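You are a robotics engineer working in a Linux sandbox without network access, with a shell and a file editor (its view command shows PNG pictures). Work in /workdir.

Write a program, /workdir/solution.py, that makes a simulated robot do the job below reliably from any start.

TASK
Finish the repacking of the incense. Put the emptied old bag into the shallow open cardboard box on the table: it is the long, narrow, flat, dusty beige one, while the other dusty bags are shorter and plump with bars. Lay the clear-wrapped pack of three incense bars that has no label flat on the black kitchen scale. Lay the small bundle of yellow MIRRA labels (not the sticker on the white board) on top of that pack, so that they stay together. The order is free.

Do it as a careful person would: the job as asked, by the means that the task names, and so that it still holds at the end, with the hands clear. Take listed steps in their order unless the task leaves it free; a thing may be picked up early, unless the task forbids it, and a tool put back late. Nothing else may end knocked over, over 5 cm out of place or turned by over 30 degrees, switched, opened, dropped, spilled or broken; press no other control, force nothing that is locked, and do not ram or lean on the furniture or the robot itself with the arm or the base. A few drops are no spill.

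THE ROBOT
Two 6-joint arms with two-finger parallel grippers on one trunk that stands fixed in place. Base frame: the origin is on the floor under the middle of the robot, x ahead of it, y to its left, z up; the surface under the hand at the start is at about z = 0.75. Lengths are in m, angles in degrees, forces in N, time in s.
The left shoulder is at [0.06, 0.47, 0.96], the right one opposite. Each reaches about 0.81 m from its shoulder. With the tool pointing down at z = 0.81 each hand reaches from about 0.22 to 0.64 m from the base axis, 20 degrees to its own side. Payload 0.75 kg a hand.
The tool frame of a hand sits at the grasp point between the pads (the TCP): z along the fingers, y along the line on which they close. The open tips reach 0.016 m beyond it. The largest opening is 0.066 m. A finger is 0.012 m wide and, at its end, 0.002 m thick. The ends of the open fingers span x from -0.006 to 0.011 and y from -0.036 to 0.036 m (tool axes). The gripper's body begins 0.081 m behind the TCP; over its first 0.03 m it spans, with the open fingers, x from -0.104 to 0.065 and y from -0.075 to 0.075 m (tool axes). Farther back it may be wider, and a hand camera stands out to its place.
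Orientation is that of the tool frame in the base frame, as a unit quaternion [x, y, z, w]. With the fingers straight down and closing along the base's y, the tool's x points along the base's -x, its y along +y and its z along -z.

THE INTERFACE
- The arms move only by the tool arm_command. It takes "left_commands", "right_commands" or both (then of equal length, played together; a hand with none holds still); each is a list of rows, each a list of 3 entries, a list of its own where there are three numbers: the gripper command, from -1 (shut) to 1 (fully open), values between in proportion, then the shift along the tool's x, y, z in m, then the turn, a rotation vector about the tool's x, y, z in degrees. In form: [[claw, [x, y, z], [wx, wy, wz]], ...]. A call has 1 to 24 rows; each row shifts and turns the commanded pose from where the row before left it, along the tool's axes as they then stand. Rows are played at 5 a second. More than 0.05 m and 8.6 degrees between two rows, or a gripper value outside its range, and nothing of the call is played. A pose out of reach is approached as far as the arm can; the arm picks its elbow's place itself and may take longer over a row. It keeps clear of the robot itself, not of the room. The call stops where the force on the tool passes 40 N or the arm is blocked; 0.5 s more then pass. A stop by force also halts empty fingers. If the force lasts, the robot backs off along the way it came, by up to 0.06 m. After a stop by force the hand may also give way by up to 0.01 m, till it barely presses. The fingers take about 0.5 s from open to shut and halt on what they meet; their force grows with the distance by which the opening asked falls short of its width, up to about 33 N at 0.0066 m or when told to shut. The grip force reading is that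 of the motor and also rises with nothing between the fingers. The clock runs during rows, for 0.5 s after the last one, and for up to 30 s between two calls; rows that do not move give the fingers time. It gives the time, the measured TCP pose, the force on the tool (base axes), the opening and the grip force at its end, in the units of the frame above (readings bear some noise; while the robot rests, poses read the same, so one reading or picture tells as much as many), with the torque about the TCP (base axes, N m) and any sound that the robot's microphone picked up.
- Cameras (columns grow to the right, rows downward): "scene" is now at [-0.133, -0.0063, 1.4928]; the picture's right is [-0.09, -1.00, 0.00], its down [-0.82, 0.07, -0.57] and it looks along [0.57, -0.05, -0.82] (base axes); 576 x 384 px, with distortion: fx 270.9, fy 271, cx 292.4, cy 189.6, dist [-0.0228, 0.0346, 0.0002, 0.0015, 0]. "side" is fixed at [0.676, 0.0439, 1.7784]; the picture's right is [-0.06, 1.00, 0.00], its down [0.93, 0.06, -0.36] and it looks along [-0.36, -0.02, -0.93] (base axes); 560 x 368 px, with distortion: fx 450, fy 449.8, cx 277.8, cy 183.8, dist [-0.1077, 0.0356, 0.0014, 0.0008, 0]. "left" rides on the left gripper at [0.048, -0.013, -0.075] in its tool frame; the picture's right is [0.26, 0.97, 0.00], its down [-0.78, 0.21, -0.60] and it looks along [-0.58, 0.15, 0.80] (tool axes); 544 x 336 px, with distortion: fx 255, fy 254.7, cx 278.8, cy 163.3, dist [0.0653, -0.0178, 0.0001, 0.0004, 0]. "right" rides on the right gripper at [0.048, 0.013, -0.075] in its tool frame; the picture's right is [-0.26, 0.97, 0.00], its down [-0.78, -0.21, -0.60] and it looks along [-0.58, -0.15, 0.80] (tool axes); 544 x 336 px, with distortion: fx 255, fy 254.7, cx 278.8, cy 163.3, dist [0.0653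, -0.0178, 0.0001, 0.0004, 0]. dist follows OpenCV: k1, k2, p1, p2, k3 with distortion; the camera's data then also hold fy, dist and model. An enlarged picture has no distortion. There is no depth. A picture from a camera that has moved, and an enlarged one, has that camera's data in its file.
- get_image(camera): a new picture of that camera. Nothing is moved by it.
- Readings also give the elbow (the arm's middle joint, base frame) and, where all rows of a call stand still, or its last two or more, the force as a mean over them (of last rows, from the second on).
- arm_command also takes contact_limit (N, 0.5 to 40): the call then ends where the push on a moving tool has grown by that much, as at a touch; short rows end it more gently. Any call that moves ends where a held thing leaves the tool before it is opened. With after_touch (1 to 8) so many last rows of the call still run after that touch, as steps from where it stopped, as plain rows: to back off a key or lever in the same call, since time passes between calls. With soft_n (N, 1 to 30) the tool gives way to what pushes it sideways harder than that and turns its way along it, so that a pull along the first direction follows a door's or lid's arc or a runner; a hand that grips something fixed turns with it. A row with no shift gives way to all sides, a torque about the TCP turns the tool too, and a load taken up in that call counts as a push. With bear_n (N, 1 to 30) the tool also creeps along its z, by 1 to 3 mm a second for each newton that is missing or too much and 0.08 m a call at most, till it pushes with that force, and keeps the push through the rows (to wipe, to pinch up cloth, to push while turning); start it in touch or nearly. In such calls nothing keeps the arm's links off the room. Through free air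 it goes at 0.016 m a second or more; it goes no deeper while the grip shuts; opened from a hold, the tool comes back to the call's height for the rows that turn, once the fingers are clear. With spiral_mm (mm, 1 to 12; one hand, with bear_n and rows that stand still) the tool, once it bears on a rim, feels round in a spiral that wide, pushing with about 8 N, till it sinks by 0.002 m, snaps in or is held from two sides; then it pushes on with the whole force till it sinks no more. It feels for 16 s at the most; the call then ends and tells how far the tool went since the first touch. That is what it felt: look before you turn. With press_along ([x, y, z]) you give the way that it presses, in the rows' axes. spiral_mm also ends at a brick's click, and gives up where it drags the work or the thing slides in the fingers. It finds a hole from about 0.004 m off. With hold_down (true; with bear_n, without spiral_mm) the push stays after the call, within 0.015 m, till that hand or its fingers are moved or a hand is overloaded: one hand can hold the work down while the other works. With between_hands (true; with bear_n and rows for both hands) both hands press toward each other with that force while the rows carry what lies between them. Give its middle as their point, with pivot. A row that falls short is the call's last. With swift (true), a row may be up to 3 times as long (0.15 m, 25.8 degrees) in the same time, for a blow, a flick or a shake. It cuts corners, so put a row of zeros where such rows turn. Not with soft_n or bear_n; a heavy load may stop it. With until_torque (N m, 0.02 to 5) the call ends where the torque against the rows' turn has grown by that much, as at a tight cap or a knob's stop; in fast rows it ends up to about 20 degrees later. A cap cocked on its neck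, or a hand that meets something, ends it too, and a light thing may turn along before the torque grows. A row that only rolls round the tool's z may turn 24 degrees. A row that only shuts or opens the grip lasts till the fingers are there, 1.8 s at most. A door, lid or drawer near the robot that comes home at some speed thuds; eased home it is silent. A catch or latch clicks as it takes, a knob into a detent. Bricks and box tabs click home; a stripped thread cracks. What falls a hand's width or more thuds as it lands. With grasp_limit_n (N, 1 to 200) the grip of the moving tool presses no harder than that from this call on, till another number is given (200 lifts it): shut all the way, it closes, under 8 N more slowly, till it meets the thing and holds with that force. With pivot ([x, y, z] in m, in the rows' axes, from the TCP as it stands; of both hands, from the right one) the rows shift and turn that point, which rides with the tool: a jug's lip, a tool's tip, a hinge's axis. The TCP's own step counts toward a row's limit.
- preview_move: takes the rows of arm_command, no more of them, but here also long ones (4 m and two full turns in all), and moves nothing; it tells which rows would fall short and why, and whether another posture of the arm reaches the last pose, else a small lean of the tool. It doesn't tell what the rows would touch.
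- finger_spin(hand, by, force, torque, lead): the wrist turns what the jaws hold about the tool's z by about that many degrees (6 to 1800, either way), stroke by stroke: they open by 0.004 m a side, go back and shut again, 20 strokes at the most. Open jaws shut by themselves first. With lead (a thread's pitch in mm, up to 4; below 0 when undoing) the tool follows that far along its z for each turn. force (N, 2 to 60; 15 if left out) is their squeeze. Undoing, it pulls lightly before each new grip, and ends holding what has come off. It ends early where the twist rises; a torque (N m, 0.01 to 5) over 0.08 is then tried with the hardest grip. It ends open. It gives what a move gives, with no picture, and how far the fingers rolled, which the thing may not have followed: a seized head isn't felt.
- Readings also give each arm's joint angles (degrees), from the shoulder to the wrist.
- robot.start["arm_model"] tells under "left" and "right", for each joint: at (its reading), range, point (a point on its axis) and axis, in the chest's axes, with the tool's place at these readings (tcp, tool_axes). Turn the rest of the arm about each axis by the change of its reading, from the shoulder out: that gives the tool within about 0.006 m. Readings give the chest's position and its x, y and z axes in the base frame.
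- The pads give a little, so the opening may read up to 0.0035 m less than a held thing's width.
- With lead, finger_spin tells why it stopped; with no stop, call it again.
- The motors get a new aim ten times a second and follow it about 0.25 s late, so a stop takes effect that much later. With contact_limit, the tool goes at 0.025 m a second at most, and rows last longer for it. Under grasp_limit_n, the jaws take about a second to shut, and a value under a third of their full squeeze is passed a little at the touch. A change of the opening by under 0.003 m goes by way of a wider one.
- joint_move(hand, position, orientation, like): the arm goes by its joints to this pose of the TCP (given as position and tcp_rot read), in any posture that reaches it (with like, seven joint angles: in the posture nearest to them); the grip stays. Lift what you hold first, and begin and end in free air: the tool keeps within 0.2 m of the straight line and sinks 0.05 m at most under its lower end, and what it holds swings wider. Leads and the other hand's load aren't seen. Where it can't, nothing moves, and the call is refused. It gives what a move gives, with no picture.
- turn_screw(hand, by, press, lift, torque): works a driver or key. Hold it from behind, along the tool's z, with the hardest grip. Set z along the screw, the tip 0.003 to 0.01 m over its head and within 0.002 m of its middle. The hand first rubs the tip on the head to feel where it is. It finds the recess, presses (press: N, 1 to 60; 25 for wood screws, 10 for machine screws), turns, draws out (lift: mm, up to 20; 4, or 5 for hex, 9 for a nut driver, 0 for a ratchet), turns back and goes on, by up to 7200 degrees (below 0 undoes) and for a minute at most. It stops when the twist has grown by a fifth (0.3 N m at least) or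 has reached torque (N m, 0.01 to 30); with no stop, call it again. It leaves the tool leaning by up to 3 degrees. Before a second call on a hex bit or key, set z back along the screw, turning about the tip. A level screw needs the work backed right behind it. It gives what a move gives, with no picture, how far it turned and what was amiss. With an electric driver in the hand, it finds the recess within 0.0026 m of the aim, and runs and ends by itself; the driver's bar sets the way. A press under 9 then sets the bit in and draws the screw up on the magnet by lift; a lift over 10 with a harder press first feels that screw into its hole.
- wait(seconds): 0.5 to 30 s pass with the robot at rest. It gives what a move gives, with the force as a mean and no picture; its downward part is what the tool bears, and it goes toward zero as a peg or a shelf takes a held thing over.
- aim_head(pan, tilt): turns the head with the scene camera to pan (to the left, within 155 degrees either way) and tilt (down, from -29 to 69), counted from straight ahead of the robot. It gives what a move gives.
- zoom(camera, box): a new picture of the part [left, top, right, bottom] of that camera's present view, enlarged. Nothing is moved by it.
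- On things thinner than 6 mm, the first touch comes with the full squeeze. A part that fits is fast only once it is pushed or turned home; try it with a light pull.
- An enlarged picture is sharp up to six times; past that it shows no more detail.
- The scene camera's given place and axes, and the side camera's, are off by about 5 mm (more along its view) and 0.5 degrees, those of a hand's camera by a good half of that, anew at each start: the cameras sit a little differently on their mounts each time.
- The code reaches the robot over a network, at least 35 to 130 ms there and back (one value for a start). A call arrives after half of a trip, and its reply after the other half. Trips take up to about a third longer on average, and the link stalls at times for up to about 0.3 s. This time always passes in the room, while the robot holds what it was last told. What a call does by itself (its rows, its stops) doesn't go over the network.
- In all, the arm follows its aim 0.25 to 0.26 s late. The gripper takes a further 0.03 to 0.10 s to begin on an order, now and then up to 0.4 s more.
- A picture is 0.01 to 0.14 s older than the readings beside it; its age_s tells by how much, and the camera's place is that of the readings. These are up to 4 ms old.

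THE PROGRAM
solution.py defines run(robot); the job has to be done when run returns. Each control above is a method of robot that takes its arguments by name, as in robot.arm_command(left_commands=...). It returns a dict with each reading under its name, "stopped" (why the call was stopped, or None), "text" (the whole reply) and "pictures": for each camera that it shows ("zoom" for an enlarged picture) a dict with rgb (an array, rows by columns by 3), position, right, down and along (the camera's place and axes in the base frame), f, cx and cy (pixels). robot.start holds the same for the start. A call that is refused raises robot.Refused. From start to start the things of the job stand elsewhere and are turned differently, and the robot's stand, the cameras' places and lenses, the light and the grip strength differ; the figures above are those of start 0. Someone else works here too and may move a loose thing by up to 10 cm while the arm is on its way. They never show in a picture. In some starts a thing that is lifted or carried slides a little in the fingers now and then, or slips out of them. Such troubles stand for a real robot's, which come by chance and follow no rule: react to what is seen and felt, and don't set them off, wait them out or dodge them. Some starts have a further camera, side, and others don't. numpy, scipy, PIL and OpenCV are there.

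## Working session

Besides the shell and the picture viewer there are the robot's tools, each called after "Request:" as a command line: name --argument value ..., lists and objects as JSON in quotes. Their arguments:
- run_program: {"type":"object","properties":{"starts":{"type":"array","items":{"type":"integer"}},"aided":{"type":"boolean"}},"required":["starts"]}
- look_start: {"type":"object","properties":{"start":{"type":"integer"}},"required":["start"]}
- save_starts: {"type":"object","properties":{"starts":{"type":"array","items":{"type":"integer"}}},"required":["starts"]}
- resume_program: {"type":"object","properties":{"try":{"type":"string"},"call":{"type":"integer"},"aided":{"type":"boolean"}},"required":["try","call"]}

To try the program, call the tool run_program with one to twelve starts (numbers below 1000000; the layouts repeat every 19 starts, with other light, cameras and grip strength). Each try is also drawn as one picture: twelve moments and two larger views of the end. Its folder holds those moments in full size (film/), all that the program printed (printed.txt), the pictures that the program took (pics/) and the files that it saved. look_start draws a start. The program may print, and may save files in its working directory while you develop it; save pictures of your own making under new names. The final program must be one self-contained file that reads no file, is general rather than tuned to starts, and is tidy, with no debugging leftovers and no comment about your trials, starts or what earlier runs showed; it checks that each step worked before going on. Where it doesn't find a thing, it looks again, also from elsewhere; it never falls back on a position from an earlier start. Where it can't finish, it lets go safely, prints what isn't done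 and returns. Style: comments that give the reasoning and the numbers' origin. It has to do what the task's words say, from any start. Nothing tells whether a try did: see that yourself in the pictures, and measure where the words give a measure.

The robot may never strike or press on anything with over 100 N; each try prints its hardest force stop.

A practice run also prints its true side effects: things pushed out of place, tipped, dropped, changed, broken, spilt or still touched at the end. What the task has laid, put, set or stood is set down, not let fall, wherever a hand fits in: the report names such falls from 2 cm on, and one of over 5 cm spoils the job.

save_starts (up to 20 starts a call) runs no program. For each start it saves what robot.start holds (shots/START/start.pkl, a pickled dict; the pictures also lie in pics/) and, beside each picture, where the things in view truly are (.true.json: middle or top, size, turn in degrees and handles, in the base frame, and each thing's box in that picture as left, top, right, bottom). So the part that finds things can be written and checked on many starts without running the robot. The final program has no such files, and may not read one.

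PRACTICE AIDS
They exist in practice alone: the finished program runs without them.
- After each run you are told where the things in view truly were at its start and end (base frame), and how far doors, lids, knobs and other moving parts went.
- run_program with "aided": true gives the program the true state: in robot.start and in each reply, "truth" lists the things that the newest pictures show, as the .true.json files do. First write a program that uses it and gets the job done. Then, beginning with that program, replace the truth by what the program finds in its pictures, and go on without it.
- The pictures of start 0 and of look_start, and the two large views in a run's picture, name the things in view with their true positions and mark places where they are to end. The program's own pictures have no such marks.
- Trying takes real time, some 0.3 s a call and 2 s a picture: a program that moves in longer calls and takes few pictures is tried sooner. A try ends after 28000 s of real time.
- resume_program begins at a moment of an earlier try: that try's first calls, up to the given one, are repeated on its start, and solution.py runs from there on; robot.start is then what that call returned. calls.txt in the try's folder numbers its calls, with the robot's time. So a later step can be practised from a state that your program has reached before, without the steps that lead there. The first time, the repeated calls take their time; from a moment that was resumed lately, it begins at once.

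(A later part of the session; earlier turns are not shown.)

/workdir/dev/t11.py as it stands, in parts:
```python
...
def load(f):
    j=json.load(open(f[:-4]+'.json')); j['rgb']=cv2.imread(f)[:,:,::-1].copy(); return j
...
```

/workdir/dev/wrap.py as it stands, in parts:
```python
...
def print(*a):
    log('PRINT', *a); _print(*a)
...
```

Request:
run_program --starts '[205,110,111,107,114,115,116,117,118,119]' --aided true

```text
start 205: the program ran to its end; ended at 52 s after 48 calls; force stops 0; side effects: none; picture: runs/046_start205/film.png
truly, at the start (base frame, m): empty dusty bag middle [0.554, 0.116, 0.756]; order box top [0.456, 0.272, 0.756], turned -92.0 degrees; unlabelled incense pack middle [0.454, -0.057, 0.756], turned -38.0 degrees; kitchen scale pan top [0.518, -0.25, 0.768], turned -90.0 degrees; bundle of mirra labels middle [0.638, -0.105, 0.755], turned -2.0 degrees; kitchen scale tare button middle [0.414, -0.305, 0.769], slid to -0.0 (shut 0.0, open 0.002); open order box middle [0.456, 0.272, 0.787], turned -92.0 degrees; label slip middle [0.529, 0.115, 0.751], its own corners [[0.505, 0.124, 0.751], [0.506, 0.103, 0.751], [0.554, 0.107, 0.751], [0.552, 0.127, 0.751]], 100% lying open; kitchen scale middle [0.5, -0.25, 0.759], turned -90.0 degrees; packing tape roll middle [0.437, -0.421, 0.774], turned -90.0 degrees
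truly, at the end (base frame, m): empty dusty bag middle [0.554, 0.116, 0.756]; order box top [0.456, 0.272, 0.756], turned -92.0 degrees; unlabelled incense pack middle [0.53, -0.245, 0.774], turned -32.0 degrees; kitchen scale pan top [0.518, -0.25, 0.768], turned -90.0 degrees; bundle of mirra labels middle [0.529, -0.257, 0.785], turned 59.0 degrees; packing tape roll middle [0.437, -0.421, 0.774], turned -90.0 degrees; new cellophane bag middle [0.449, 0.477, 0.755]; kitchen scale tare button middle [0.414, -0.305, 0.769], slid to -0.0 (shut 0.0, open 0.002); sealed bundle of cellophane bags middle [0.454, 0.471, 0.752], its own corners [[0.344, 0.568, 0.753], [0.312, 0.506, 0.753], [0.564, 0.374, 0.752], [0.597, 0.436, 0.753]], 100% lying open; crumpled empty bag middle [0.448, 0.602, 0.762]; open order box middle [0.456, 0.272, 0.787], turned -92.0 degrees; crumpled empty bag middle [0.509, 0.532, 0.757]; new cellophane bag middle [0.488, -0.625, 0.75]; kitchen scale middle [0.5, -0.25, 0.759], turned -90.0 degrees; mobile phone middle [0.575, -0.515, 0.754], turned -82.0 degrees
truly, parts that move: kitchen scale tare button slides from 0 (shut) to 2 (open) mm: -0 at the start, -0 to -0 on the way, -0 at the end
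All three steps are done.

start 110: the program ran to its end; ended at 150 s after 122 calls; force stops 1, the hardest at 40 N; side effects: none; picture: runs/046_start110/film.png
truly, at the start (base frame, m): empty dusty bag middle [0.554, 0.117, 0.756]; order box top [0.456, 0.272, 0.756], turned -92.0 degrees; unlabelled incense pack middle [0.454, -0.057, 0.756], turned -38.0 degrees; kitchen scale pan top [0.518, -0.25, 0.768], turned -90.0 degrees; bundle of mirra labels middle [0.638, -0.105, 0.755], turned -2.0 degrees; open order box middle [0.456, 0.272, 0.787], turned -92.0 degrees; kitchen scale tare button middle [0.414, -0.305, 0.769], slid to -0.0 (shut 0.0, open 0.002); label slip middle [0.529, 0.115, 0.751], its own corners [[0.505, 0.124, 0.751], [0.506, 0.103, 0.751], [0.554, 0.107, 0.751], [0.552, 0.128, 0.751]], 100% lying open; kitchen scale middle [0.5, -0.25, 0.759], turned -90.0 degrees; packing tape roll middle [0.437, -0.421, 0.774], turned -90.0 degrees; sealed bundle of cellophane bags middle [0.454, 0.471, 0.752], its own corners [[0.344, 0.568, 0.753], [0.311, 0.506, 0.753], [0.564, 0.375, 0.752], [0.597, 0.437, 0.753]], 100% lying open; new cellophane bag middle [0.449, 0.477, 0.755]; crumpled empty bag middle [0.509, 0.532, 0.757]; pino incense bar middle [0.74, 0.105, 0.756], turned -82.0 degrees
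truly, at the end (base frame, m): empty dusty bag middle [0.554, 0.117, 0.756]; order box top [0.456, 0.272, 0.756], turned -92.0 degrees; unlabelled incense pack middle [0.524, -0.247, 0.774], turned -32.0 degrees; kitchen scale pan top [0.517, -0.251, 0.768], turned -90.0 degrees; bundle of mirra labels middle [0.533, -0.246, 0.785], turned 148.0 degrees; packing tape roll middle [0.437, -0.421, 0.774], turned -90.0 degrees; new cellophane bag middle [0.449, 0.477, 0.755]; sealed bundle of cellophane bags middle [0.454, 0.471, 0.752], its own corners [[0.344, 0.568, 0.753], [0.311, 0.506, 0.753], [0.564, 0.375, 0.752], [0.597, 0.437, 0.753]], 100% lying open; kitchen scale tare button middle [0.413, -0.305, 0.769], slid to -0.0 (shut 0.0, open 0.002); crumpled empty bag middle [0.448, 0.603, 0.762]; open order box middle [0.456, 0.272, 0.787], turned -92.0 degrees; crumpled empty bag middle [0.509, 0.532, 0.757]; new cellophane bag middle [0.488, -0.625, 0.75]; kitchen scale middle [0.499, -0.251, 0.759], turned -90.0 degrees; mobile phone middle [0.575, -0.515, 0.754], turned -82.0 degrees
truly, parts that move: kitchen scale tare button slides from 0 (shut) to 2 (open) mm: -0 at the start, -0 to -0 on the way, -0 at the end
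Trouble in laying the labels on the pack: stopped in row 2 (right hand): the force on the tool passed its limit at 40 N (the readings are from after the stop); the commanded pose is now the measured one
Trouble in laying the labels on the pack: a pose was out of reach
All three steps are done.

start 111: the program ran to its end; ended at 54 s after 48 calls; force stops 0; side effects: none; picture: runs/046_start111/film.png
truly, at the start (base frame, m): empty dusty bag middle [0.554, 0.067, 0.756]; order box top [0.468, 0.226, 0.756], turned -89.0 degrees; unlabelled incense pack middle [0.438, -0.093, 0.756], turned -106.0 degrees; kitchen scale pan top [0.518, -0.3, 0.768], turned -90.0 degrees; bundle of mirra labels middle [0.63, -0.118, 0.755], turned -166.0 degrees; open order box middle [0.468, 0.226, 0.787], turned -89.0 degrees; label slip middle [0.529, 0.065, 0.751], its own corners [[0.505, 0.074, 0.751], [0.506, 0.053, 0.751], [0.554, 0.057, 0.751], [0.552, 0.078, 0.751]], 100% lying open; kitchen scale tare button middle [0.414, -0.355, 0.769], slid to -0.0 (shut 0.0, open 0.002); kitchen scale middle [0.5, -0.3, 0.759], turned -90.0 degrees; sealed bundle of cellophane bags middle [0.454, 0.421, 0.752], its own corners [[0.344, 0.518, 0.753], [0.311, 0.456, 0.753], [0.564, 0.325, 0.752], [0.597, 0.387, 0.753]], 100% lying open; new cellophane bag middle [0.449, 0.427, 0.755]
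truly, at the end (base frame, m): empty dusty bag middle [0.554, 0.067, 0.756]; order box top [0.468, 0.226, 0.756], turned -89.0 degrees; unlabelled incense pack middle [0.52, -0.285, 0.774], turned -27.0 degrees; kitchen scale pan top [0.517, -0.3, 0.768], turned -90.0 degrees; bundle of mirra labels middle [0.522, -0.278, 0.785], turned -116.0 degrees; packing tape roll middle [0.437, -0.471, 0.774], turned -90.0 degrees; kitchen scale tare button middle [0.414, -0.355, 0.769], slid to -0.0 (shut 0.0, open 0.002); new cellophane bag middle [0.449, 0.427, 0.755]; sealed bundle of cellophane bags middle [0.454, 0.421, 0.752], its own corners [[0.344, 0.518, 0.753], [0.311, 0.456, 0.753], [0.564, 0.325, 0.752], [0.597, 0.387, 0.753]], 100% lying open; crumpled empty bag middle [0.448, 0.553, 0.762]; crumpled empty bag middle [0.509, 0.482, 0.757]; kitchen scale middle [0.499, -0.3, 0.759], turned -90.0 degrees; open order box middle [0.468, 0.226, 0.787], turned -89.0 degrees; new cellophane bag middle [0.488, -0.675, 0.75]; mobile phone middle [0.575, -0.565, 0.754], turned -82.0 degrees
truly, parts that move: kitchen scale tare button slides from 0 (shut) to 2 (open) mm: -0 at the start, -0 to -0 on the way, -0 at the end
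All three steps are done.

start 107: the program ran to its end; ended at 94 s after 94 calls; force stops 0; side effects: none; picture: runs/046_start107/film.png
truly, at the start (base frame, m): empty dusty bag middle [0.554, 0.217, 0.756]; order box top [0.468, 0.376, 0.756], turned -89.0 degrees; unlabelled incense pack middle [0.379, 0.015, 0.756], turned 69.0 degrees; kitchen scale pan top [0.518, -0.15, 0.768], turned -90.0 degrees; bundle of mirra labels middle [0.617, 0.122, 0.755], turned -101.0 degrees; open order box middle [0.468, 0.376, 0.787], turned -89.0 degrees; label slip middle [0.529, 0.215, 0.751], its own corners [[0.505, 0.224, 0.751], [0.506, 0.203, 0.751], [0.554, 0.207, 0.751], [0.552, 0.228, 0.751]], 100% lying open; kitchen scale tare button middle [0.414, -0.205, 0.769], slid to -0.0 (shut 0.0, open 0.002); kitchen scale middle [0.5, -0.15, 0.759], turned -90.0 degrees; packing tape roll middle [0.437, -0.321, 0.774], turned -90.0 degrees
truly, at the end (base frame, m): empty dusty bag middle [0.554, 0.217, 0.756]; order box top [0.468, 0.376, 0.756], turned -89.0 degrees; unlabelled incense pack middle [0.512, -0.127, 0.774], turned 149.0 degrees; kitchen scale pan top [0.518, -0.15, 0.768], turned -90.0 degrees; bundle of mirra labels middle [0.504, -0.128, 0.785], turned 151.0 degrees; open order box middle [0.468, 0.376, 0.787], turned -89.0 degrees; packing tape roll middle [0.437, -0.321, 0.774], turned -90.0 degrees; new cellophane bag middle [0.449, 0.577, 0.755]; new cellophane bag middle [0.488, -0.525, 0.75]; sealed bundle of cellophane bags middle [0.454, 0.571, 0.752], its own corners [[0.344, 0.668, 0.753], [0.311, 0.606, 0.753], [0.564, 0.475, 0.752], [0.597, 0.537, 0.753]], 100% lying open; tape strip middle [0.3, 0.236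, 0.75], turned -96.0 degrees; new cellophane bag middle [0.488, -0.605, 0.75]; kitchen scale tare button middle [0.414, -0.205, 0.769], slid to -0.0 (shut 0.0, open 0.002); tape strip middle [0.3, 0.185, 0.75], turned -90.0 degrees; mobile phone middle [0.575, -0.415, 0.754], turned -82.0 degrees; crumpled empty bag middle [0.509, 0.632, 0.757]
truly, parts that move: kitchen scale tare button slides from 0 (shut) to 2 (open) mm: -0 at the start, -0 to -0 on the way, -0 at the end
Trouble in laying the labels on the pack: someone has moved the labels
Trouble in laying the labels on the pack: someone has moved the labels
All three steps are done.

start 114: the program ran to its end; ended at 51 s after 48 calls; force stops 0; side effects: none; picture: runs/046_start114/film.png
truly, at the start (base frame, m): empty dusty bag middle [0.504, 0.117, 0.756]; order box top [0.418, 0.276, 0.756], turned -89.0 degrees; unlabelled incense pack middle [0.353, -0.04, 0.756], turned 58.0 degrees; kitchen scale pan top [0.468, -0.25, 0.768], turned -90.0 degrees; bundle of mirra labels middle [0.555, -0.006, 0.755], turned 30.0 degrees; open order box middle [0.418, 0.276, 0.787], turned -89.0 degrees; label slip middle [0.479, 0.115, 0.751], its own corners [[0.455, 0.124, 0.751], [0.456, 0.103, 0.751], [0.504, 0.107, 0.751], [0.502, 0.128, 0.751]], 100% lying open; kitchen scale tare button middle [0.364, -0.305, 0.769], slid to -0.0 (shut 0.0, open 0.002); kitchen scale middle [0.45, -0.25, 0.759], turned -90.0 degrees; sealed bundle of cellophane bags middle [0.404, 0.471, 0.752], its own corners [[0.294, 0.568, 0.753], [0.261, 0.506, 0.753], [0.514, 0.375, 0.752], [0.547, 0.437, 0.753]], 100% lying open; new cellophane bag middle [0.399, 0.477, 0.755]; dark brown glass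 tumbler middle [0.66, 0.425, 0.825], turned -90.0 degrees; packing tape roll middle [0.387, -0.421, 0.774], turned -90.0 degrees
truly, at the end (base frame, m): empty dusty bag middle [0.504, 0.117, 0.756]; order box top [0.418, 0.276, 0.756], turned -89.0 degrees; unlabelled incense pack middle [0.469, -0.244, 0.774], turned 150.0 degrees; kitchen scale pan top [0.468, -0.25, 0.768], turned -90.0 degrees; bundle of mirra labels middle [0.469, -0.239, 0.785], turned 58.0 degrees; packing tape roll middle [0.387, -0.421, 0.774], turned -90.0 degrees; new cellophane bag middle [0.399, 0.477, 0.755]; sealed bundle of cellophane bags middle [0.404, 0.471, 0.752], its own corners [[0.294, 0.568, 0.753], [0.261, 0.506, 0.753], [0.514, 0.375, 0.752], [0.547, 0.437, 0.753]], 100% lying open; kitchen scale tare button middle [0.364, -0.305, 0.769], slid to -0.0 (shut 0.0, open 0.002); crumpled empty bag middle [0.398, 0.603, 0.762]; crumpled empty bag middle [0.459, 0.532, 0.757]; open order box middle [0.418, 0.276, 0.787], turned -89.0 degrees; new cellophane bag middle [0.438, -0.625, 0.75]; mobile phone middle [0.525, -0.515, 0.754], turned -82.0 degrees; kitchen scale middle [0.45, -0.25, 0.759], turned -90.0 degrees; new cellophane bag middle [0.438, -0.705, 0.75]
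truly, parts that move: kitchen scale tare button slides from 0 (shut) to 2 (open) mm: -0 at the start, -0 to -0 on the way, -0 at the end
All three steps are done.

start 115: the program ran to its end; ended at 50 s after 47 calls; force stops 0; side effects: none; picture: runs/046_start115/film.png
truly, at the start (base frame, m): empty dusty bag middle [0.504, 0.066, 0.756]; order box top [0.418, 0.226, 0.756], turned -89.0 degrees; unlabelled incense pack middle [0.436, -0.121, 0.756], turned 84.0 degrees; kitchen scale pan top [0.468, -0.3, 0.768], turned -90.0 degrees; bundle of mirra labels middle [0.474, 0.001, 0.755], turned 24.0 degrees; open order box middle [0.418, 0.226, 0.787], turned -89.0 degrees; label slip middle [0.479, 0.065, 0.751], its own corners [[0.455, 0.074, 0.751], [0.456, 0.053, 0.751], [0.504, 0.057, 0.751], [0.502, 0.077, 0.751]], 100% lying open; kitchen scale tare button middle [0.364, -0.355, 0.769], slid to -0.0 (shut 0.0, open 0.002); kitchen scale middle [0.45, -0.3, 0.759], turned -90.0 degrees; pino incense bar middle [0.69, 0.055, 0.756], turned -82.0 degrees; pino incense bar middle [0.695, 0.039, 0.756], turned -82.0 degrees; sealed bundle of cellophane bags middle [0.404, 0.421, 0.752], its own corners [[0.294, 0.518, 0.753], [0.262, 0.456, 0.753], [0.514, 0.324, 0.752], [0.547, 0.387, 0.753]], 100% lying open; new cellophane bag middle [0.399, 0.427, 0.755]; dusty pino bag middle [0.705, 0.049, 0.757]
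truly, at the end (base frame, m): empty dusty bag middle [0.504, 0.066, 0.756]; order box top [0.418, 0.226, 0.756], turned -89.0 degrees; unlabelled incense pack middle [0.459, -0.293, 0.774], turned 150.0 degrees; kitchen scale pan top [0.468, -0.3, 0.768], turned -90.0 degrees; bundle of mirra labels middle [0.454, -0.304, 0.785], turned 61.0 degrees; packing tape roll middle [0.387, -0.471, 0.774], turned -90.0 degrees; kitchen scale tare button middle [0.364, -0.355, 0.769], slid to -0.0 (shut 0.0, open 0.002); new cellophane bag middle [0.399, 0.427, 0.755]; sealed bundle of cellophane bags middle [0.404, 0.421, 0.752], its own corners [[0.294, 0.518, 0.753], [0.262, 0.456, 0.753], [0.514, 0.324, 0.752], [0.547, 0.387, 0.753]], 100% lying open; crumpled empty bag middle [0.398, 0.552, 0.762]; crumpled empty bag middle [0.459, 0.482, 0.757]; kitchen scale middle [0.45, -0.3, 0.759], turned -90.0 degrees; open order box middle [0.418, 0.226, 0.787], turned -89.0 degrees; mobile phone middle [0.525, -0.565, 0.754], turned -82.0 degrees; new cellophane bag middle [0.438, -0.675, 0.75]
truly, parts that move: kitchen scale tare button slides from 0 (shut) to 2 (open) mm: -0 at the start, -0 to -0 on the way, -0 at the end
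All three steps are done.

start 116: the program ran to its end; ended at 75 s after 62 calls; force stops 1, the hardest at 40 N; side effects: none; picture: runs/046_start116/film.png
truly, at the start (base frame, m): empty dusty bag middle [0.504, 0.067, 0.756]; order box top [0.418, 0.226, 0.756], turned -89.0 degrees; unlabelled incense pack middle [0.474, -0.092, 0.756], turned -91.0 degrees; kitchen scale pan top [0.468, -0.3, 0.768], turned -90.0 degrees; bundle of mirra labels middle [0.502, 0.008, 0.755], turned -103.0 degrees; open order box middle [0.418, 0.226, 0.787], turned -89.0 degrees; label slip middle [0.479, 0.065, 0.751], its own corners [[0.455, 0.074, 0.751], [0.456, 0.053, 0.751], [0.504, 0.057, 0.751], [0.502, 0.078, 0.751]], 100% lying open; kitchen scale tare button middle [0.364, -0.355, 0.769], slid to -0.0 (shut 0.0, open 0.002); kitchen scale middle [0.45, -0.3, 0.759], turned -90.0 degrees; sealed bundle of cellophane bags middle [0.404, 0.421, 0.752], its own corners [[0.294, 0.518, 0.753], [0.261, 0.456, 0.753], [0.514, 0.325, 0.752], [0.547, 0.387, 0.753]], 100% lying open; new cellophane bag middle [0.399, 0.427, 0.755]; packing tape roll middle [0.387, -0.471, 0.774], turned -90.0 degrees
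truly, at the end (base frame, m): empty dusty bag middle [0.504, 0.067, 0.756]; order box top [0.418, 0.226, 0.756], turned -89.0 degrees; unlabelled incense pack middle [0.473, -0.288, 0.774], turned -23.0 degrees; kitchen scale pan top [0.467, -0.3, 0.768], turned -90.0 degrees; bundle of mirra labels middle [0.473, -0.289, 0.785], turned -113.0 degrees; packing tape roll middle [0.387, -0.471, 0.774], turned -90.0 degrees; kitchen scale tare button middle [0.363, -0.355, 0.769], slid to -0.0 (shut 0.0, open 0.002); new cellophane bag middle [0.399, 0.427, 0.755]; sealed bundle of cellophane bags middle [0.404, 0.421, 0.752], its own corners [[0.294, 0.518, 0.753], [0.261, 0.456, 0.753], [0.514, 0.325, 0.752], [0.547, 0.387, 0.753]], 100% lying open; crumpled empty bag middle [0.398, 0.553, 0.762]; crumpled empty bag middle [0.459, 0.482, 0.757]; kitchen scale middle [0.449, -0.3, 0.759], turned -90.0 degrees; open order box middle [0.418, 0.226, 0.787], turned -89.0 degrees; mobile phone middle [0.525, -0.565, 0.754], turned -82.0 degrees; new cellophane bag middle [0.438, -0.675, 0.75]; dark brown glass tumbler middle [0.66, 0.375, 0.825], turned -90.0 degrees
truly, parts that move: kitchen scale tare button slides from 0 (shut) to 2 (open) mm: -0 at the start, -0 to -0 on the way, -0 at the end
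Trouble in laying the labels on the pack: stopped in row 4 (right hand): the force on the tool passed its limit at 40 N (the readings are from after the stop); the commanded pose is now the measured one
All three steps are done.

start 117: the program ran to its end; ended at 48 s after 48 calls; force stops 0; side effects: none; picture: runs/046_start117/film.png
truly, at the start (base frame, m): empty dusty bag middle [0.504, 0.067, 0.756]; order box top [0.418, 0.226, 0.756], turned -89.0 degrees; unlabelled incense pack middle [0.358, -0.106, 0.756], turned 160.0 degrees; kitchen scale pan top [0.468, -0.3, 0.768], turned -90.0 degrees; bundle of mirra labels middle [0.52, -0.014, 0.755], turned -54.0 degrees; open order box middle [0.418, 0.226, 0.787], turned -89.0 degrees; label slip middle [0.479, 0.065, 0.751], its own corners [[0.455, 0.074, 0.751], [0.456, 0.053, 0.751], [0.504, 0.057, 0.751], [0.502, 0.078, 0.751]], 100% lying open; kitchen scale tare button middle [0.364, -0.355, 0.769], slid to -0.0 (shut 0.0, open 0.002); kitchen scale middle [0.45, -0.3, 0.759], turned -90.0 degrees; sealed bundle of cellophane bags middle [0.404, 0.421, 0.752], its own corners [[0.294, 0.518, 0.753], [0.261, 0.456, 0.753], [0.514, 0.325, 0.752], [0.547, 0.387, 0.753]], 100% lying open; new cellophane bag middle [0.399, 0.427, 0.755]
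truly, at the end (base frame, m): empty dusty bag middle [0.504, 0.067, 0.756]; order box top [0.418, 0.226, 0.756], turned -89.0 degrees; unlabelled incense pack middle [0.452, -0.298, 0.774], turned 152.0 degrees; kitchen scale pan top [0.468, -0.3, 0.768], turned -90.0 degrees; bundle of mirra labels middle [0.449, -0.302, 0.785], turned -29.0 degrees; packing tape roll middle [0.387, -0.471, 0.774], turned -90.0 degrees; kitchen scale tare button middle [0.364, -0.355, 0.769], slid to -0.0 (shut 0.0, open 0.002); new cellophane bag middle [0.399, 0.427, 0.755]; sealed bundle of cellophane bags middle [0.404, 0.421, 0.752], its own corners [[0.294, 0.518, 0.753], [0.261, 0.456, 0.753], [0.514, 0.325, 0.752], [0.547, 0.387, 0.753]], 100% lying open; crumpled empty bag middle [0.398, 0.553, 0.762]; crumpled empty bag middle [0.459, 0.482, 0.757]; kitchen scale middle [0.45, -0.3, 0.759], turned -90.0 degrees; open order box middle [0.418, 0.226, 0.787], turned -89.0 degrees; mobile phone middle [0.525, -0.565, 0.754], turned -82.0 degrees; new cellophane bag middle [0.438, -0.675, 0.75]
truly, parts that move: kitchen scale tare button slides from 0 (shut) to 2 (open) mm: -0 at the start, -0 to -0 on the way, -0 at the end
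All three steps are done.

start 118: the program ran to its end; ended at 108 s after 91 calls; force stops 0; side effects: none; picture: runs/046_start118/film.png
truly, at the start (base frame, m): empty dusty bag middle [0.504, 0.066, 0.756]; order box top [0.418, 0.226, 0.756], turned -89.0 degrees; unlabelled incense pack middle [0.351, -0.067, 0.756], turned 65.0 degrees; kitchen scale pan top [0.468, -0.3, 0.768], turned -90.0 degrees; bundle of mirra labels middle [0.513, -0.093, 0.755], turned 91.0 degrees; open order box middle [0.418, 0.226, 0.787], turned -89.0 degrees; label slip middle [0.479, 0.065, 0.751], its own corners [[0.455, 0.074, 0.751], [0.456, 0.053, 0.751], [0.504, 0.057, 0.751], [0.502, 0.077, 0.751]], 100% lying open; kitchen scale tare button middle [0.364, -0.355, 0.769], slid to -0.0 (shut 0.0, open 0.002); kitchen scale middle [0.45, -0.3, 0.759], turned -90.0 degrees; sealed bundle of cellophane bags middle [0.404, 0.421, 0.752], its own corners [[0.294, 0.518, 0.753], [0.262, 0.456, 0.753], [0.514, 0.324, 0.752], [0.547, 0.387, 0.753]], 100% lying open; pino incense bar middle [0.69, 0.055, 0.756], turned -82.0 degrees; new cellophane bag middle [0.399, 0.427, 0.755]; pino incense bar middle [0.695, 0.039, 0.756], turned -82.0 degrees; dusty pino bag middle [0.705, 0.049, 0.757]; packing tape roll middle [0.387, -0.471, 0.774], turned -90.0 degrees
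truly, at the end (base frame, m): empty dusty bag middle [0.504, 0.066, 0.756]; order box top [0.418, 0.226, 0.756], turned -89.0 degrees; unlabelled incense pack middle [0.465, -0.3, 0.774], turned 150.0 degrees; kitchen scale pan top [0.468, -0.3, 0.768], turned -90.0 degrees; bundle of mirra labels middle [0.459, -0.309, 0.785], turned 149.0 degrees; packing tape roll middle [0.387, -0.471, 0.774], turned -90.0 degrees; kitchen scale tare button middle [0.364, -0.355, 0.769], slid to -0.0 (shut 0.0, open 0.002); new cellophane bag middle [0.399, 0.427, 0.755]; sealed bundle of cellophane bags middle [0.404, 0.421, 0.752], its own corners [[0.294, 0.518, 0.753], [0.262, 0.456, 0.753], [0.514, 0.324, 0.752], [0.547, 0.387, 0.753]], 100% lying open; crumpled empty bag middle [0.398, 0.552, 0.762]; crumpled empty bag middle [0.459, 0.482, 0.757]; kitchen scale middle [0.45, -0.3, 0.759], turned -90.0 degrees; open order box middle [0.418, 0.226, 0.787], turned -89.0 degrees; mobile phone middle [0.525, -0.565, 0.754], turned -82.0 degrees; new cellophane bag middle [0.438, -0.675, 0.75]; dark brown glass tumbler middle [0.66, 0.375, 0.825], turned -90.0 degrees
truly, parts that move: kitchen scale tare button slides from 0 (shut) to 2 (open) mm: -0 at the start, -0 to -0 on the way, -0 at the end
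Trouble in laying the pack on the scale: stopped in row 8 (right hand): the held thing left the tool; the commanded pose is now the measured one
Trouble in laying the pack on the scale: stopped in row 8 (right hand): the held thing left the tool; the commanded pose is now the measured one
Trouble in laying the pack on the scale: someone has moved the pack
All three steps are done.

start 119: the program ran to its end; ended at 83 s after 79 calls; force stops 0; side effects: none; picture: runs/046_start119/film.png
truly, at the start (base frame, m): empty dusty bag middle [0.504, 0.066, 0.756]; order box top [0.418, 0.226, 0.756], turned -89.0 degrees; unlabelled incense pack middle [0.36, -0.135, 0.756], turned 94.0 degrees; kitchen scale pan top [0.468, -0.3, 0.768], turned -90.0 degrees; bundle of mirra labels middle [0.626, -0.117, 0.755], turned -89.0 degrees; open order box middle [0.418, 0.226, 0.787], turned -89.0 degrees; label slip middle [0.479, 0.065, 0.751], its own corners [[0.455, 0.074, 0.751], [0.456, 0.053, 0.751], [0.504, 0.057, 0.751], [0.502, 0.077, 0.751]], 100% lying open; kitchen scale tare button middle [0.364, -0.355, 0.769], slid to -0.0 (shut 0.0, open 0.002); kitchen scale middle [0.45, -0.3, 0.759], turned -90.0 degrees; packing tape roll middle [0.387, -0.471, 0.774], turned -90.0 degrees; sealed bundle of cellophane bags middle [0.404, 0.421, 0.752], its own corners [[0.294, 0.518, 0.753], [0.262, 0.456, 0.753], [0.514, 0.324, 0.752], [0.547, 0.387, 0.753]], 100% lying open; new cellophane bag middle [0.399, 0.427, 0.755]; pino incense bar middle [0.69, 0.055, 0.756], turned -82.0 degrees; pino incense bar middle [0.695, 0.039, 0.756], turned -82.0 degrees; dusty pino bag middle [0.705, 0.049, 0.757]
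truly, at the end (base frame, m): empty dusty bag middle [0.504, 0.066, 0.756]; order box top [0.418, 0.226, 0.756], turned -89.0 degrees; unlabelled incense pack middle [0.47, -0.298, 0.774], turned 153.0 degrees; kitchen scale pan top [0.468, -0.3, 0.768], turned -90.0 degrees; bundle of mirra labels middle [0.473, -0.294, 0.785], turned -28.0 degrees; packing tape roll middle [0.387, -0.471, 0.774], turned -90.0 degrees; kitchen scale tare button middle [0.364, -0.355, 0.769], slid to -0.0 (shut 0.0, open 0.002); new cellophane bag middle [0.399, 0.427, 0.755]; sealed bundle of cellophane bags middle [0.404, 0.421, 0.752], its own corners [[0.294, 0.518, 0.753], [0.262, 0.456, 0.753], [0.514, 0.324, 0.752], [0.547, 0.387, 0.753]], 100% lying open; crumpled empty bag middle [0.398, 0.552, 0.762]; crumpled empty bag middle [0.459, 0.482, 0.757]; kitchen scale middle [0.45, -0.3, 0.759], turned -90.0 degrees; open order box middle [0.418, 0.226, 0.787], turned -89.0 degrees; mobile phone middle [0.525, -0.565, 0.754], turned -82.0 degrees; new cellophane bag middle [0.438, -0.675, 0.75]
truly, parts that move: kitchen scale tare button slides from 0 (shut) to 2 (open) mm: -0 at the start, -0 to -0 on the way, -0 at the end
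Trouble in laying the labels on the pack: stopped in row 10 (right hand): the held thing left the tool; the commanded pose is now the measured one
Trouble in laying the labels on the pack: someone has moved the labels
All three steps are done.
```

```bash
cd /workdir; for d in runs/046_*; do echo -n "$(basename $d): "; grep TRUE $d/log.txt | tail -n +2 | sed 's/TRUE //' | tr '\n' '|'; echo; done; grep -v "^   see scale\|borne" runs/046_start110/log.txt | awk '/TRUE/{n++} n>=2' | cut -c1-150 | head -75; echo; grep -B7 -A3 "passed its limit" runs/046_start116/log.txt | cut -c1-150 | head -16
```

```text
046_start107: pack -7,22,6 a59 lab 268,37,-19|pack -7,22,6 a59 lab 268,37,-19|pack -7,22,6 a59 lab 268,37,-19|pack -7,22,6 a59 lab 61,186,-19|pack -6,22,6 a59 lab -4,6,11|
046_start110: pack 8,3,6 a57 lab 180,-16,-19|pack 8,3,6 a57 lab 183,-18,-19|pack 8,3,6 a58 lab 116,2,-8|pack 8,4,6 a58 lab -7,-9,11|pack 7,4,6 a58 lab 5,-7,11|
046_start111: pack 2,14,6 a64 lab 199,-26,-19|pack 3,15,6 a63 lab 7,1,11|
046_start114: pack 0,14,6 a60 lab 242,39,-19|pack 0,6,6 a60 lab 4,2,11|
046_start115: pack 2,6,6 a60 lab 256,144,-19|pack -9,7,6 a60 lab -12,-1,11|
046_start116: pack 4,11,6 a67 lab 285,88,-19|pack 4,11,6 a67 lab 285,88,-19|pack 5,12,6 a67 lab 0,0,11|
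046_start117: pack -3,3,6 a62 lab 275,84,-19|pack -16,2,6 a62 lab -4,0,11|
046_start118: pack -100,191,-12 a-7 lab 141,33,-1|pack -79,170,-12 a9 lab 128,16,-1|pack -103,251,-12 a8 lab 140,-64,-1|pack 9,-1,6 a60 lab 197,73,-19|pack -3,0,6 a60 lab -10,0,11|
046_start119: pack 3,7,6 a63 lab 226,-57,-19|pack 3,7,6 a63 lab 132,-39,-19|pack 3,7,6 a63 lab 195,19,-19|pack 1,2,6 a63 lab 4,0,11|
046_start205: pack 8,2,6 a57 lab 180,-16,-19|pack 12,5,6 a58 lab -10,-5,11|
TRUE pack 8,3,6 a57 lab 180,-16,-19
   see pack n=3 [ 0.5403 -0.2601] 57 0.750 0.70
   see pack n=3 [ 0.5244 -0.2533] 57 0.768 0.71
   see labels n=3 [ 0.6419 -0.1169] 86 0.750 0.75
   see labels n=3 [ 0.6232 -0.1136] -90 0.768 0.76
   see labels n=3 [ 0.6112 -0.1118] 86 0.780 0.75
r t=28.1 p=[ 0.5112 -0.267   0.8304] err=[-3.7  1.   3. ] h=57 a=36 F=[-11.4, -3.9, 5.7] gap=0.0642 
   sight pack [ 0.5148 -0.2576] 60 0.768 0.58 0.48 0.67
r t=31.4 p=[ 0.5794 -0.1139  0.8577] err=[-3.7 -0.9  3.3] h=-4 a=36 F=[-15.8, -13.1, 3.1] gap=0.0642 
   sight labels [ 0.6515 -0.0834] -86 0.750 0.69 0.72 0.61
r t=33.1 p=[ 0.6258 -0.0839  0.8014] err=[-2.9  1.   4.2] h=4 a=44 F=[-17.9, -16.9, 5.0] gap=0.0642 
   sight labels [ 0.6335 -0.0837] -90 0.750 0.54 0.70 0.27
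r t=34.7 p=[ 0.6276 -0.0816  0.776 ] err=[ 0.5  3.6 15.8] h=4 a=44 F=[-21.6, -15.1, 16.5] gap=0.0649 
r t=35.5 p=[ 0.6284 -0.0804  0.7758] err=[ 1.3  4.8 20.6] h=4 a=44 F=[-22.8, -15.7, 19.2] gap=0.0647 
r t=36.6 p=[ 0.6293 -0.0818  0.7759] err=[ 2.2  3.4 -0.9] h=4 a=44 F=[13.7, 13.9, -1.6] gap=0.0571 stopped in row 2 (right hand): the force on the too
PRINT Trouble in laying the labels on the pack: stopped in row 2 (right hand): the force on the tool passed its limit at 40 N (the readings are from a
r t=37.9 p=[ 0.6297 -0.082   0.776 ] err=[ 0.4 -0.2  5.1] h=4 a=45 F=[-15.4, -12.7, 6.3] gap=0.0467 
r t=38.8 p=[ 0.6304 -0.0814  0.776 ] err=[ 1.1  0.4 10.1] h=4 a=45 F=[-17.1, -15.1, 8.6] gap=0.0467 
r t=39.6 p=[ 0.6311 -0.0808  0.7761] err=[ 1.8  1.  15.2] h=4 a=45 F=[-17.1, -14.2, 10.6] gap=0.0467 
r t=42.0 p=[ 0.6248 -0.084   0.7977] err=[ -4.5  -2.2 -24.4] h=4 a=45 F=[2.0, 3.3, -8.6] gap=0.063 
TRUE pack 8,3,6 a57 lab 183,-18,-19
   see pack n=3 [ 0.5403 -0.2601] 57 0.750 0.70
   see pack n=3 [ 0.5244 -0.2533] 57 0.768 0.71
   see labels n=3 [ 0.645 -0.115] -90 0.750 0.75
   see labels n=3 [ 0.626 -0.112] -90 0.768 0.76
   see labels n=3 [ 0.614 -0.11 ] -90 0.780 0.75
r t=58.8 p=[ 0.5109 -0.2683  0.8344] err=[-4.  -0.3  7. ] h=57 a=36 F=[-10.9, -3.5, 5.4] gap=0.0658 
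   sight pack [ 0.5141 -0.2584] 60 0.768 0.58 0.48 0.66
r t=62.1 p=[ 0.5692 -0.1161  0.884 ] err=[-2.3 -1.1  9.6] h=-0 a=36 F=[-14.6, -11.5, 2.0] gap=0.0658 
   sight labels [ 0.6541 -0.0799] -86 0.750 0.69 0.72 0.61
r t=63.7 p=[ 0.6282 -0.08    0.8075] err=[-1.6  1.5 10.5] h=4 a=46 F=[-17.4, -16.5, 5.3] gap=0.0658 
   sight labels [ 0.636  -0.0801] -86 0.750 0.51 0.68 0.22
r t=65.3 p=[ 0.635  -0.0754  0.7765] err=[ 1.6  2.5 16.5] h=4 a=46 F=[-18.8, -14.9, 12.3] gap=0.0659 
r t=66.2 p=[ 0.6359 -0.0744  0.7764] err=[ 2.5  3.5 21.4] h=4 a=46 F=[-20.4, -14.5, 15.5] gap=0.0659 
r t=68.0 p=[ 0.6355 -0.0782  0.7759] err=[ 2.1 -0.3 -1.5] h=4 a=46 F=[5.7, 4.8, -0.1] gap=0.0467 
r t=69.2 p=[ 0.6321 -0.08    0.8135] err=[ -1.3  -2.1 -18.9] h=4 a=46 F=[19.8, 18.5, -10.0] gap=0.0467 
   put [ 0.5141 -0.2584] 60 tcp [ 0.5092 -0.2669  0.799 ] tilt 46
r t=71.1 p=[ 0.5716 -0.1694  0.831 ] err=[62.4 97.5 20. ] h=60 a=46 F=[15.7, 9.0, -7.5] gap=0.0467 
PRINT Trouble in laying the labels on the pack: a pose was out of reach
r t=72.2 p=[ 0.5742 -0.1692  0.8331] err=[ 2.6  0.2 14.1] h=31 a=45 F=[7.7, 4.2, -0.5] gap=0.0467 
r t=74.6 p=[ 0.5674 -0.1713  0.8759] err=[-4.2 -1.9 -3.2] h=31 a=45 F=[1.4, 0.1, -9.6] gap=0.0628 
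TRUE pack 8,3,6 a58 lab 116,2,-8
   see pack n=3 [ 0.5403 -0.2601] 57 0.750 0.70
   see pack n=3 [ 0.5244 -0.2533] 57 0.768 0.71
   see labels n=3 [ 0.5986 -0.1574] -38 0.750 0.43
   see labels n=3 [ 0.5811 -0.154 ] -34 0.768 0.45
   see labels n=3 [ 0.5693 -0.1513] -38 0.780 0.46
r t=87.7 p=[ 0.5204 -0.2588  0.8464] err=[-1.6 -1.8 20.3] h=57 a=13 F=[-13.3, -6.0, 3.5] gap=0.0658 
   sight pack [ 0.5257 -0.2483] 60 0.768 0.59 0.54 0.61
r t=89.9 p=[ 0.5902 -0.1693  0.8562] err=[-0.6 -1.6 23.1] h=52 a=13 F=[-20.3, -11.6, 1.0] gap=0.0658 
   sight labels [ 0.5946 -0.1366] -34 0.750 0.58 0.52 0.62
r t=91.1 p=[ 0.5913 -0.1437  0.8188] err=[-0.2 -2.5 22.5] h=56 a=15 F=[-20.5, -12.1, 2.7] gap=0.0658 
   sight labels [ 0.5926 -0.1341] -34 0.750 0.56 0.51 0.57
r t=92.7 p=[ 0.5954 -0.1396  0.7831] err=[ 3.4  0.5 23.8] h=56 a=15 F=[-13.9, -8.3, 4.8] gap=0.0658 
r t=93.7 p=[ 0.5956 -0.139   0.7775] err=[ 3.6  1.1 23.2] h=56 a=15 F=[-18.6, -12.0, 5.3] gap=0.0658 
r t=94.5 p=[ 0.5958 -0.1386  0.7741] err=[ 3.8  1.5 24.8] h=56 a=15 F=[-16.2, -9.3, 5.8] gap=0.0659 
r t=95.4 p=[ 0.5949 -0.1374  0.7698] err=[ 2.9  2.7 25.5] h=56 a=15 F=[-19.5, -10.6, 6.5] gap=0.0658 
r t=96.2 p=[ 0.5958 -0.1375  0.7696] err=[ 3.8  2.6 30.3] h=56 a=15 F=[-23.9, -13.8, 9.8] gap=0.0655 
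r t=98.0 p=[ 0.5901 -0.1406  0.7711] err=[-1.9 -0.5  0.5] h=56 a=15 F=[-5.6, -3.2, 0.6] gap=0.0485 
r t=99.0 p=[ 0.5873 -0.1415  0.8184] err=[-4.7 -1.4 -7.2] h=56 a=15 F=[0.0, 0.2, -8.2] gap=0.0485 
   put [ 0.5257 -0.2483] 60 tcp [ 0.5248 -0.2498  0.7983] tilt 15
r t=100.7 p=[ 0.5266 -0.2474  0.8283] err=[ 1.8  2.4 18. ] h=60 a=15 F=[6.1, 2.7, 2.6] gap=0.0486 
r t=101.7 p=[ 0.5265 -0.2485  0.8156] err=[ 3.4  3.6 23.3] h=60 a=15 F=[1.7, 0.9, 4.8] gap=0.0486 
r t=102.6 p=[ 0.5267 -0.2485  0.811 ] err=[ 3.6  3.6 23.7] h=60 a=15 F=[2.1, 1.4, 5.6] gap=0.0486 
r t=103.4 p=[ 0.5267 -0.2492  0.8049] err=[ 3.6  2.9 22.6] h=60 a=15 F=[-2.7, 0.3, 5.6] gap=0.0486 
r t=104.3 p=[ 0.5271 -0.2493  0.8002] err=[ 4.   2.8 22.9] h=60 a=15 F=[-1.2, -0.4, 5.8] gap=0.0486 
r t=105.1 p=[ 0.5278 -0.2487  0.7983] err=[ 4.7  3.4 26. ] h=60 a=15 F=[-3.8, -1.7, 7.4] gap=0.0486 
r t=106.1 p=[ 0.5302 -0.2482  0.7959] err=[ 7.1  3.9 28.6] h=60 a=15 F=[-0.5, 0.0, 9.7] gap=0.0478 
r t=106.9 p=[ 0.531  -0.2485  0.7943] err=[ 7.9  3.6 32. ] h=60 a=15 F=[-3.4, -4.4, 12.8] gap=0.0475 
r t=108.8 p=[ 0.5187 -0.2533  0.8397] err=[-4.4 -1.2 -0.6] h=60 a=15 F=[-0.1, 0.9, -8.6] gap=0.0638 
TRUE pack 8,4,6 a58 lab -7,-9,11
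   see pack n=3 [ 0.5403 -0.2601] 57 0.750 0.57
   see pack n=3 [ 0.5239 -0.2541] 57 0.768 0.59
   see labels n=3 [ 0.5587 -0.2784] -38 0.750 0.72
   see labels n=3 [ 0.5422 -0.272 ] -38 0.768 0.74

   see labels n=3 [0.484  0.0077] -11 0.780 0.56
r t=28.0 p=[ 0.4726 -0.3011  0.8317] err=[-3.  -2.2  4.5] h=68 a=26 F=[-13.3, -3.5, 3.0] gap=0.0639 
   sight pack [ 0.4825 -0.2793] 60 0.768 0.61 0.55 0.61
r t=30.6 p=[ 0.5024 -0.0342  0.856 ] err=[ 0.6 -3.3  1.8] h=79 a=26 F=[-19.3, -15.8, 1.4] gap=0.0639 
   sight labels [0.5093 0.03  ] -22 0.750 0.68 0.72 0.60
r t=32.0 p=[0.5046 0.0147 0.7979] err=[-0.  -4.1  0.7] h=68 a=27 F=[-20.3, -19.5, 2.6] gap=0.0639 
   sight labels [0.5079 0.0241] -22 0.750 0.61 0.62 0.47
r t=33.9 p=[0.5101 0.0224 0.7768] err=[ 4.1 -1.1 16.6] h=68 a=27 F=[-12.9, -13.2, -0.5] gap=0.0639 stopped in row 4 (right hand): the force on the too
PRINT Trouble in laying the labels on the pack: stopped in row 4 (right hand): the force on the tool passed its limit at 40 N (the readings are from a
TRUE pack 4,11,6 a67 lab 285,88,-19
   see scale n=3 [ 0.458 -0.302] 0 0.750 0.37
   see pack n=3 [ 0.4953 -0.2957] 68 0.750 0.70
```

```bash
cd /workdir; python - <<'E'
import pickle
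s=pickle.load(open('shots/110/start.pkl','rb'))
m=s['arm_model']['right']
print({k:v for k,v in m.items() if k!='joints'})
for j in m.get('joints',[]): print(j)
E
grep -v "^   see\|borne" runs/046_start107/log.txt | awk '/TRUE/{n++} n>=2 && n<5' | cut -c1-130 | head -48; grep "see labels" runs/046_start107/log.txt | head -3
```

```text
{'at': [51.38, 13.71, 0.0, 82.19, -0.15, 84.6, 51.27], 'range': [[-175.0, 175.0], [-104.0, 70.0], [0.0, 0.0], [2.0, 178.0], [-175.0, 175.0], [-105.0, 126.0], [-175.0, 175.0]], 'point': [[0.06, -0.47, -0.0481], [0.06, -0.47, 0.0], [0.06, -0.47, 0.0], [0.1405, -0.3693, 0.2773], [0.2647, -0.2138, 0.2568], [0.3268, -0.1361, 0.2465], [0.3264, -0.137, 0.1418]], 'axis': [[0.0, 0.0, 1.0], [-0.7812, 0.6242, 0.0], [0.0, 0.0, 0.0], [-0.7812, 0.6242, 0.0], [0.6209, 0.7771, -0.1028], [-0.7814, 0.624, -0.0026], [-0.0034, -0.0084, -1.0]], 'slides': [False, False, False, False, False, False, False], 'tcp': [0.3262, -0.1378, 0.0468], 'tool_axes': [[-1.0, -0.0013, 0.0026], [-0.0013, 1.0, -0.0084], [-0.0026, -0.0084, -1.0]]}
TRUE pack -7,22,6 a59 lab 268,37,-19
l t=27.7 p=[0.5767 0.13   0.856 ] err=[-4.   0.5  2.1] h=-11 a=21 F=[-19.2, 13.5, 0.7] gap=0.066 
   sight labels [0.6205 0.1164] -11 0.750 0.68 0.63 0.67
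l t=28.8 p=[0.6061 0.118  0.799 ] err=[-3.6 -0.6  1.9] h=-11 a=25 F=[-20.1, 14.0, 2.1] gap=0.066 
   sight labels [0.6199 0.1145] -19 0.750 0.28 0.26 0.22
l t=29.9 p=[0.6064 0.1183 0.7993] err=[-3.1  0.2  2.2] h=-19 a=25 F=[-21.2, 13.9, 3.0] gap=0.066 
   sight labels [0.6171 0.1156] -11 0.750 0.49 0.44 0.42
l t=31.0 p=[0.6037 0.1158 0.7989] err=[-2.6 -1.9  1.8] h=-11 a=25 F=[-22.6, 15.9, 1.8] gap=0.066 
   sight labels [0.6187 0.114 ] -19 0.750 0.32 0.30 0.26
l t=32.1 p=[0.6053 0.1172 0.7996] err=[-2.9 -0.3  2.5] h=-19 a=25 F=[-22.0, 13.3, 3.0] gap=0.066 
   sight labels [0.6179 0.1152] -11 0.750 0.45 0.42 0.35
PRINT Trouble in laying the labels on the pack: someone has moved the labels
TRUE pack -7,22,6 a59 lab 268,37,-19
l t=40.2 p=[0.5689 0.1315 0.8745] err=[-4.2  0.5  0.6] h=-11 a=21 F=[-18.8, 12.2, 0.3] gap=0.066 
   sight labels [0.6207 0.1174] -11 0.750 0.73 0.69 0.72
l t=41.3 p=[0.6074 0.1194 0.7987] err=[-2.5 -0.2  1.6] h=-11 a=25 F=[-21.2, 13.5, 4.0] gap=0.066 
   sight labels [0.6193 0.1148] -19 0.750 0.32 0.31 0.25
l t=42.4 p=[0.6071 0.1187 0.7998] err=[-1.8  0.4  2.7] h=-19 a=25 F=[-20.1, 13.2, 3.7] gap=0.066 
   sight labels [0.6175 0.1161] -11 0.750 0.48 0.42 0.39
l t=43.4 p=[0.605  0.1166 0.8002] err=[-1.7 -1.7  3.1] h=-11 a=25 F=[-22.8, 15.8, 2.3] gap=0.066 
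   sight labels [0.6182 0.1149] -19 0.750 0.30 0.28 0.25
l t=44.5 p=[0.6048 0.1187 0.8005] err=[-2.9  0.3  3.4] h=-19 a=25 F=[-19.5, 13.9, 3.8] gap=0.066 
   sight labels [0.6182 0.1149] -11 0.750 0.46 0.42 0.37
PRINT Trouble in laying the labels on the pack: someone has moved the labels
TRUE pack -7,22,6 a59 lab 268,37,-19
l t=52.5 p=[0.5855 0.1286 0.8371] err=[-2.7  0.6  3.2] h=-11 a=21 F=[-19.7, 12.6, 1.3] gap=0.066 
   sight labels [0.6194 0.1156] -11 0.750 0.54 0.51 0.51
l t=53.5 p=[0.6062 0.1187 0.7998] err=[-2.4  0.9  2.7] h=-11 a=25 F=[-21.3, 14.0, 3.4] gap=0.066 
   sight labels [0.6194 0.1156] -15 0.750 0.41 0.39 0.35
l t=55.0 p=[0.612  0.1134 0.7696] err=[1.1 0.6 9.5] h=-11 a=25 F=[-26.8, 19.3, 14.2] gap=0.0585 
l t=55.8 p=[0.6132 0.112  0.7698] err=[ 2.3 -0.8 14.7] h=-11 a=25 F=[-20.3, 14.5, 14.0] gap=0.0585 
l t=56.9 p=[0.6122 0.1152 0.7702] err=[ 1.3  2.4 -0.6] h=-11 a=25 F=[-19.6, 16.0, 4.2] gap=0.033 
l t=57.9 p=[0.606  0.1184 0.7978] err=[ -4.9   5.6 -28. ] h=-11 a=25 F=[-1.0, 0.9, -8.4] gap=0.033 
   put [0.38 0.02] -55 tcp [0.3774 0.0237 0.7691] tilt 25
l t=60.1 p=[0.3815 0.0231 0.7883] err=[ 4.1 -0.6  7.2] h=-55 a=25 F=[1.4, -2.7, 5.3] gap=0.033 
l t=61.0 p=[0.3783 0.0236 0.7704] err=[ 5.  -0.6  7.3] h=-55 a=25 F=[2.4, -3.1, 4.5] gap=0.033 
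l t=61.8 p=[0.3786 0.0226 0.7692] err=[ 5.3 -1.6 11.1] h=-55 a=25 F=[0.5, 2.2, 11.2] gap=0.033 
l t=62.6 p=[0.3794 0.0213 0.7685] err=[ 6.1 -2.9 15.4] h=-55 a=25 F=[-2.3, 3.6, 14.2] gap=0.033 
l t=64.4 p=[0.371  0.028  0.7966] err=[ -2.3   3.8 -17.9] h=-55 a=25 F=[2.3, -4.4, -8.2] gap=0.0484 
   see labels n=3 [0.6107 0.1235] -11 0.750 0.72
   see labels n=3 [0.5929 0.1209] -11 0.768 0.68
   see labels n=3 [0.5982 0.1219] -11 0.762 0.69
```

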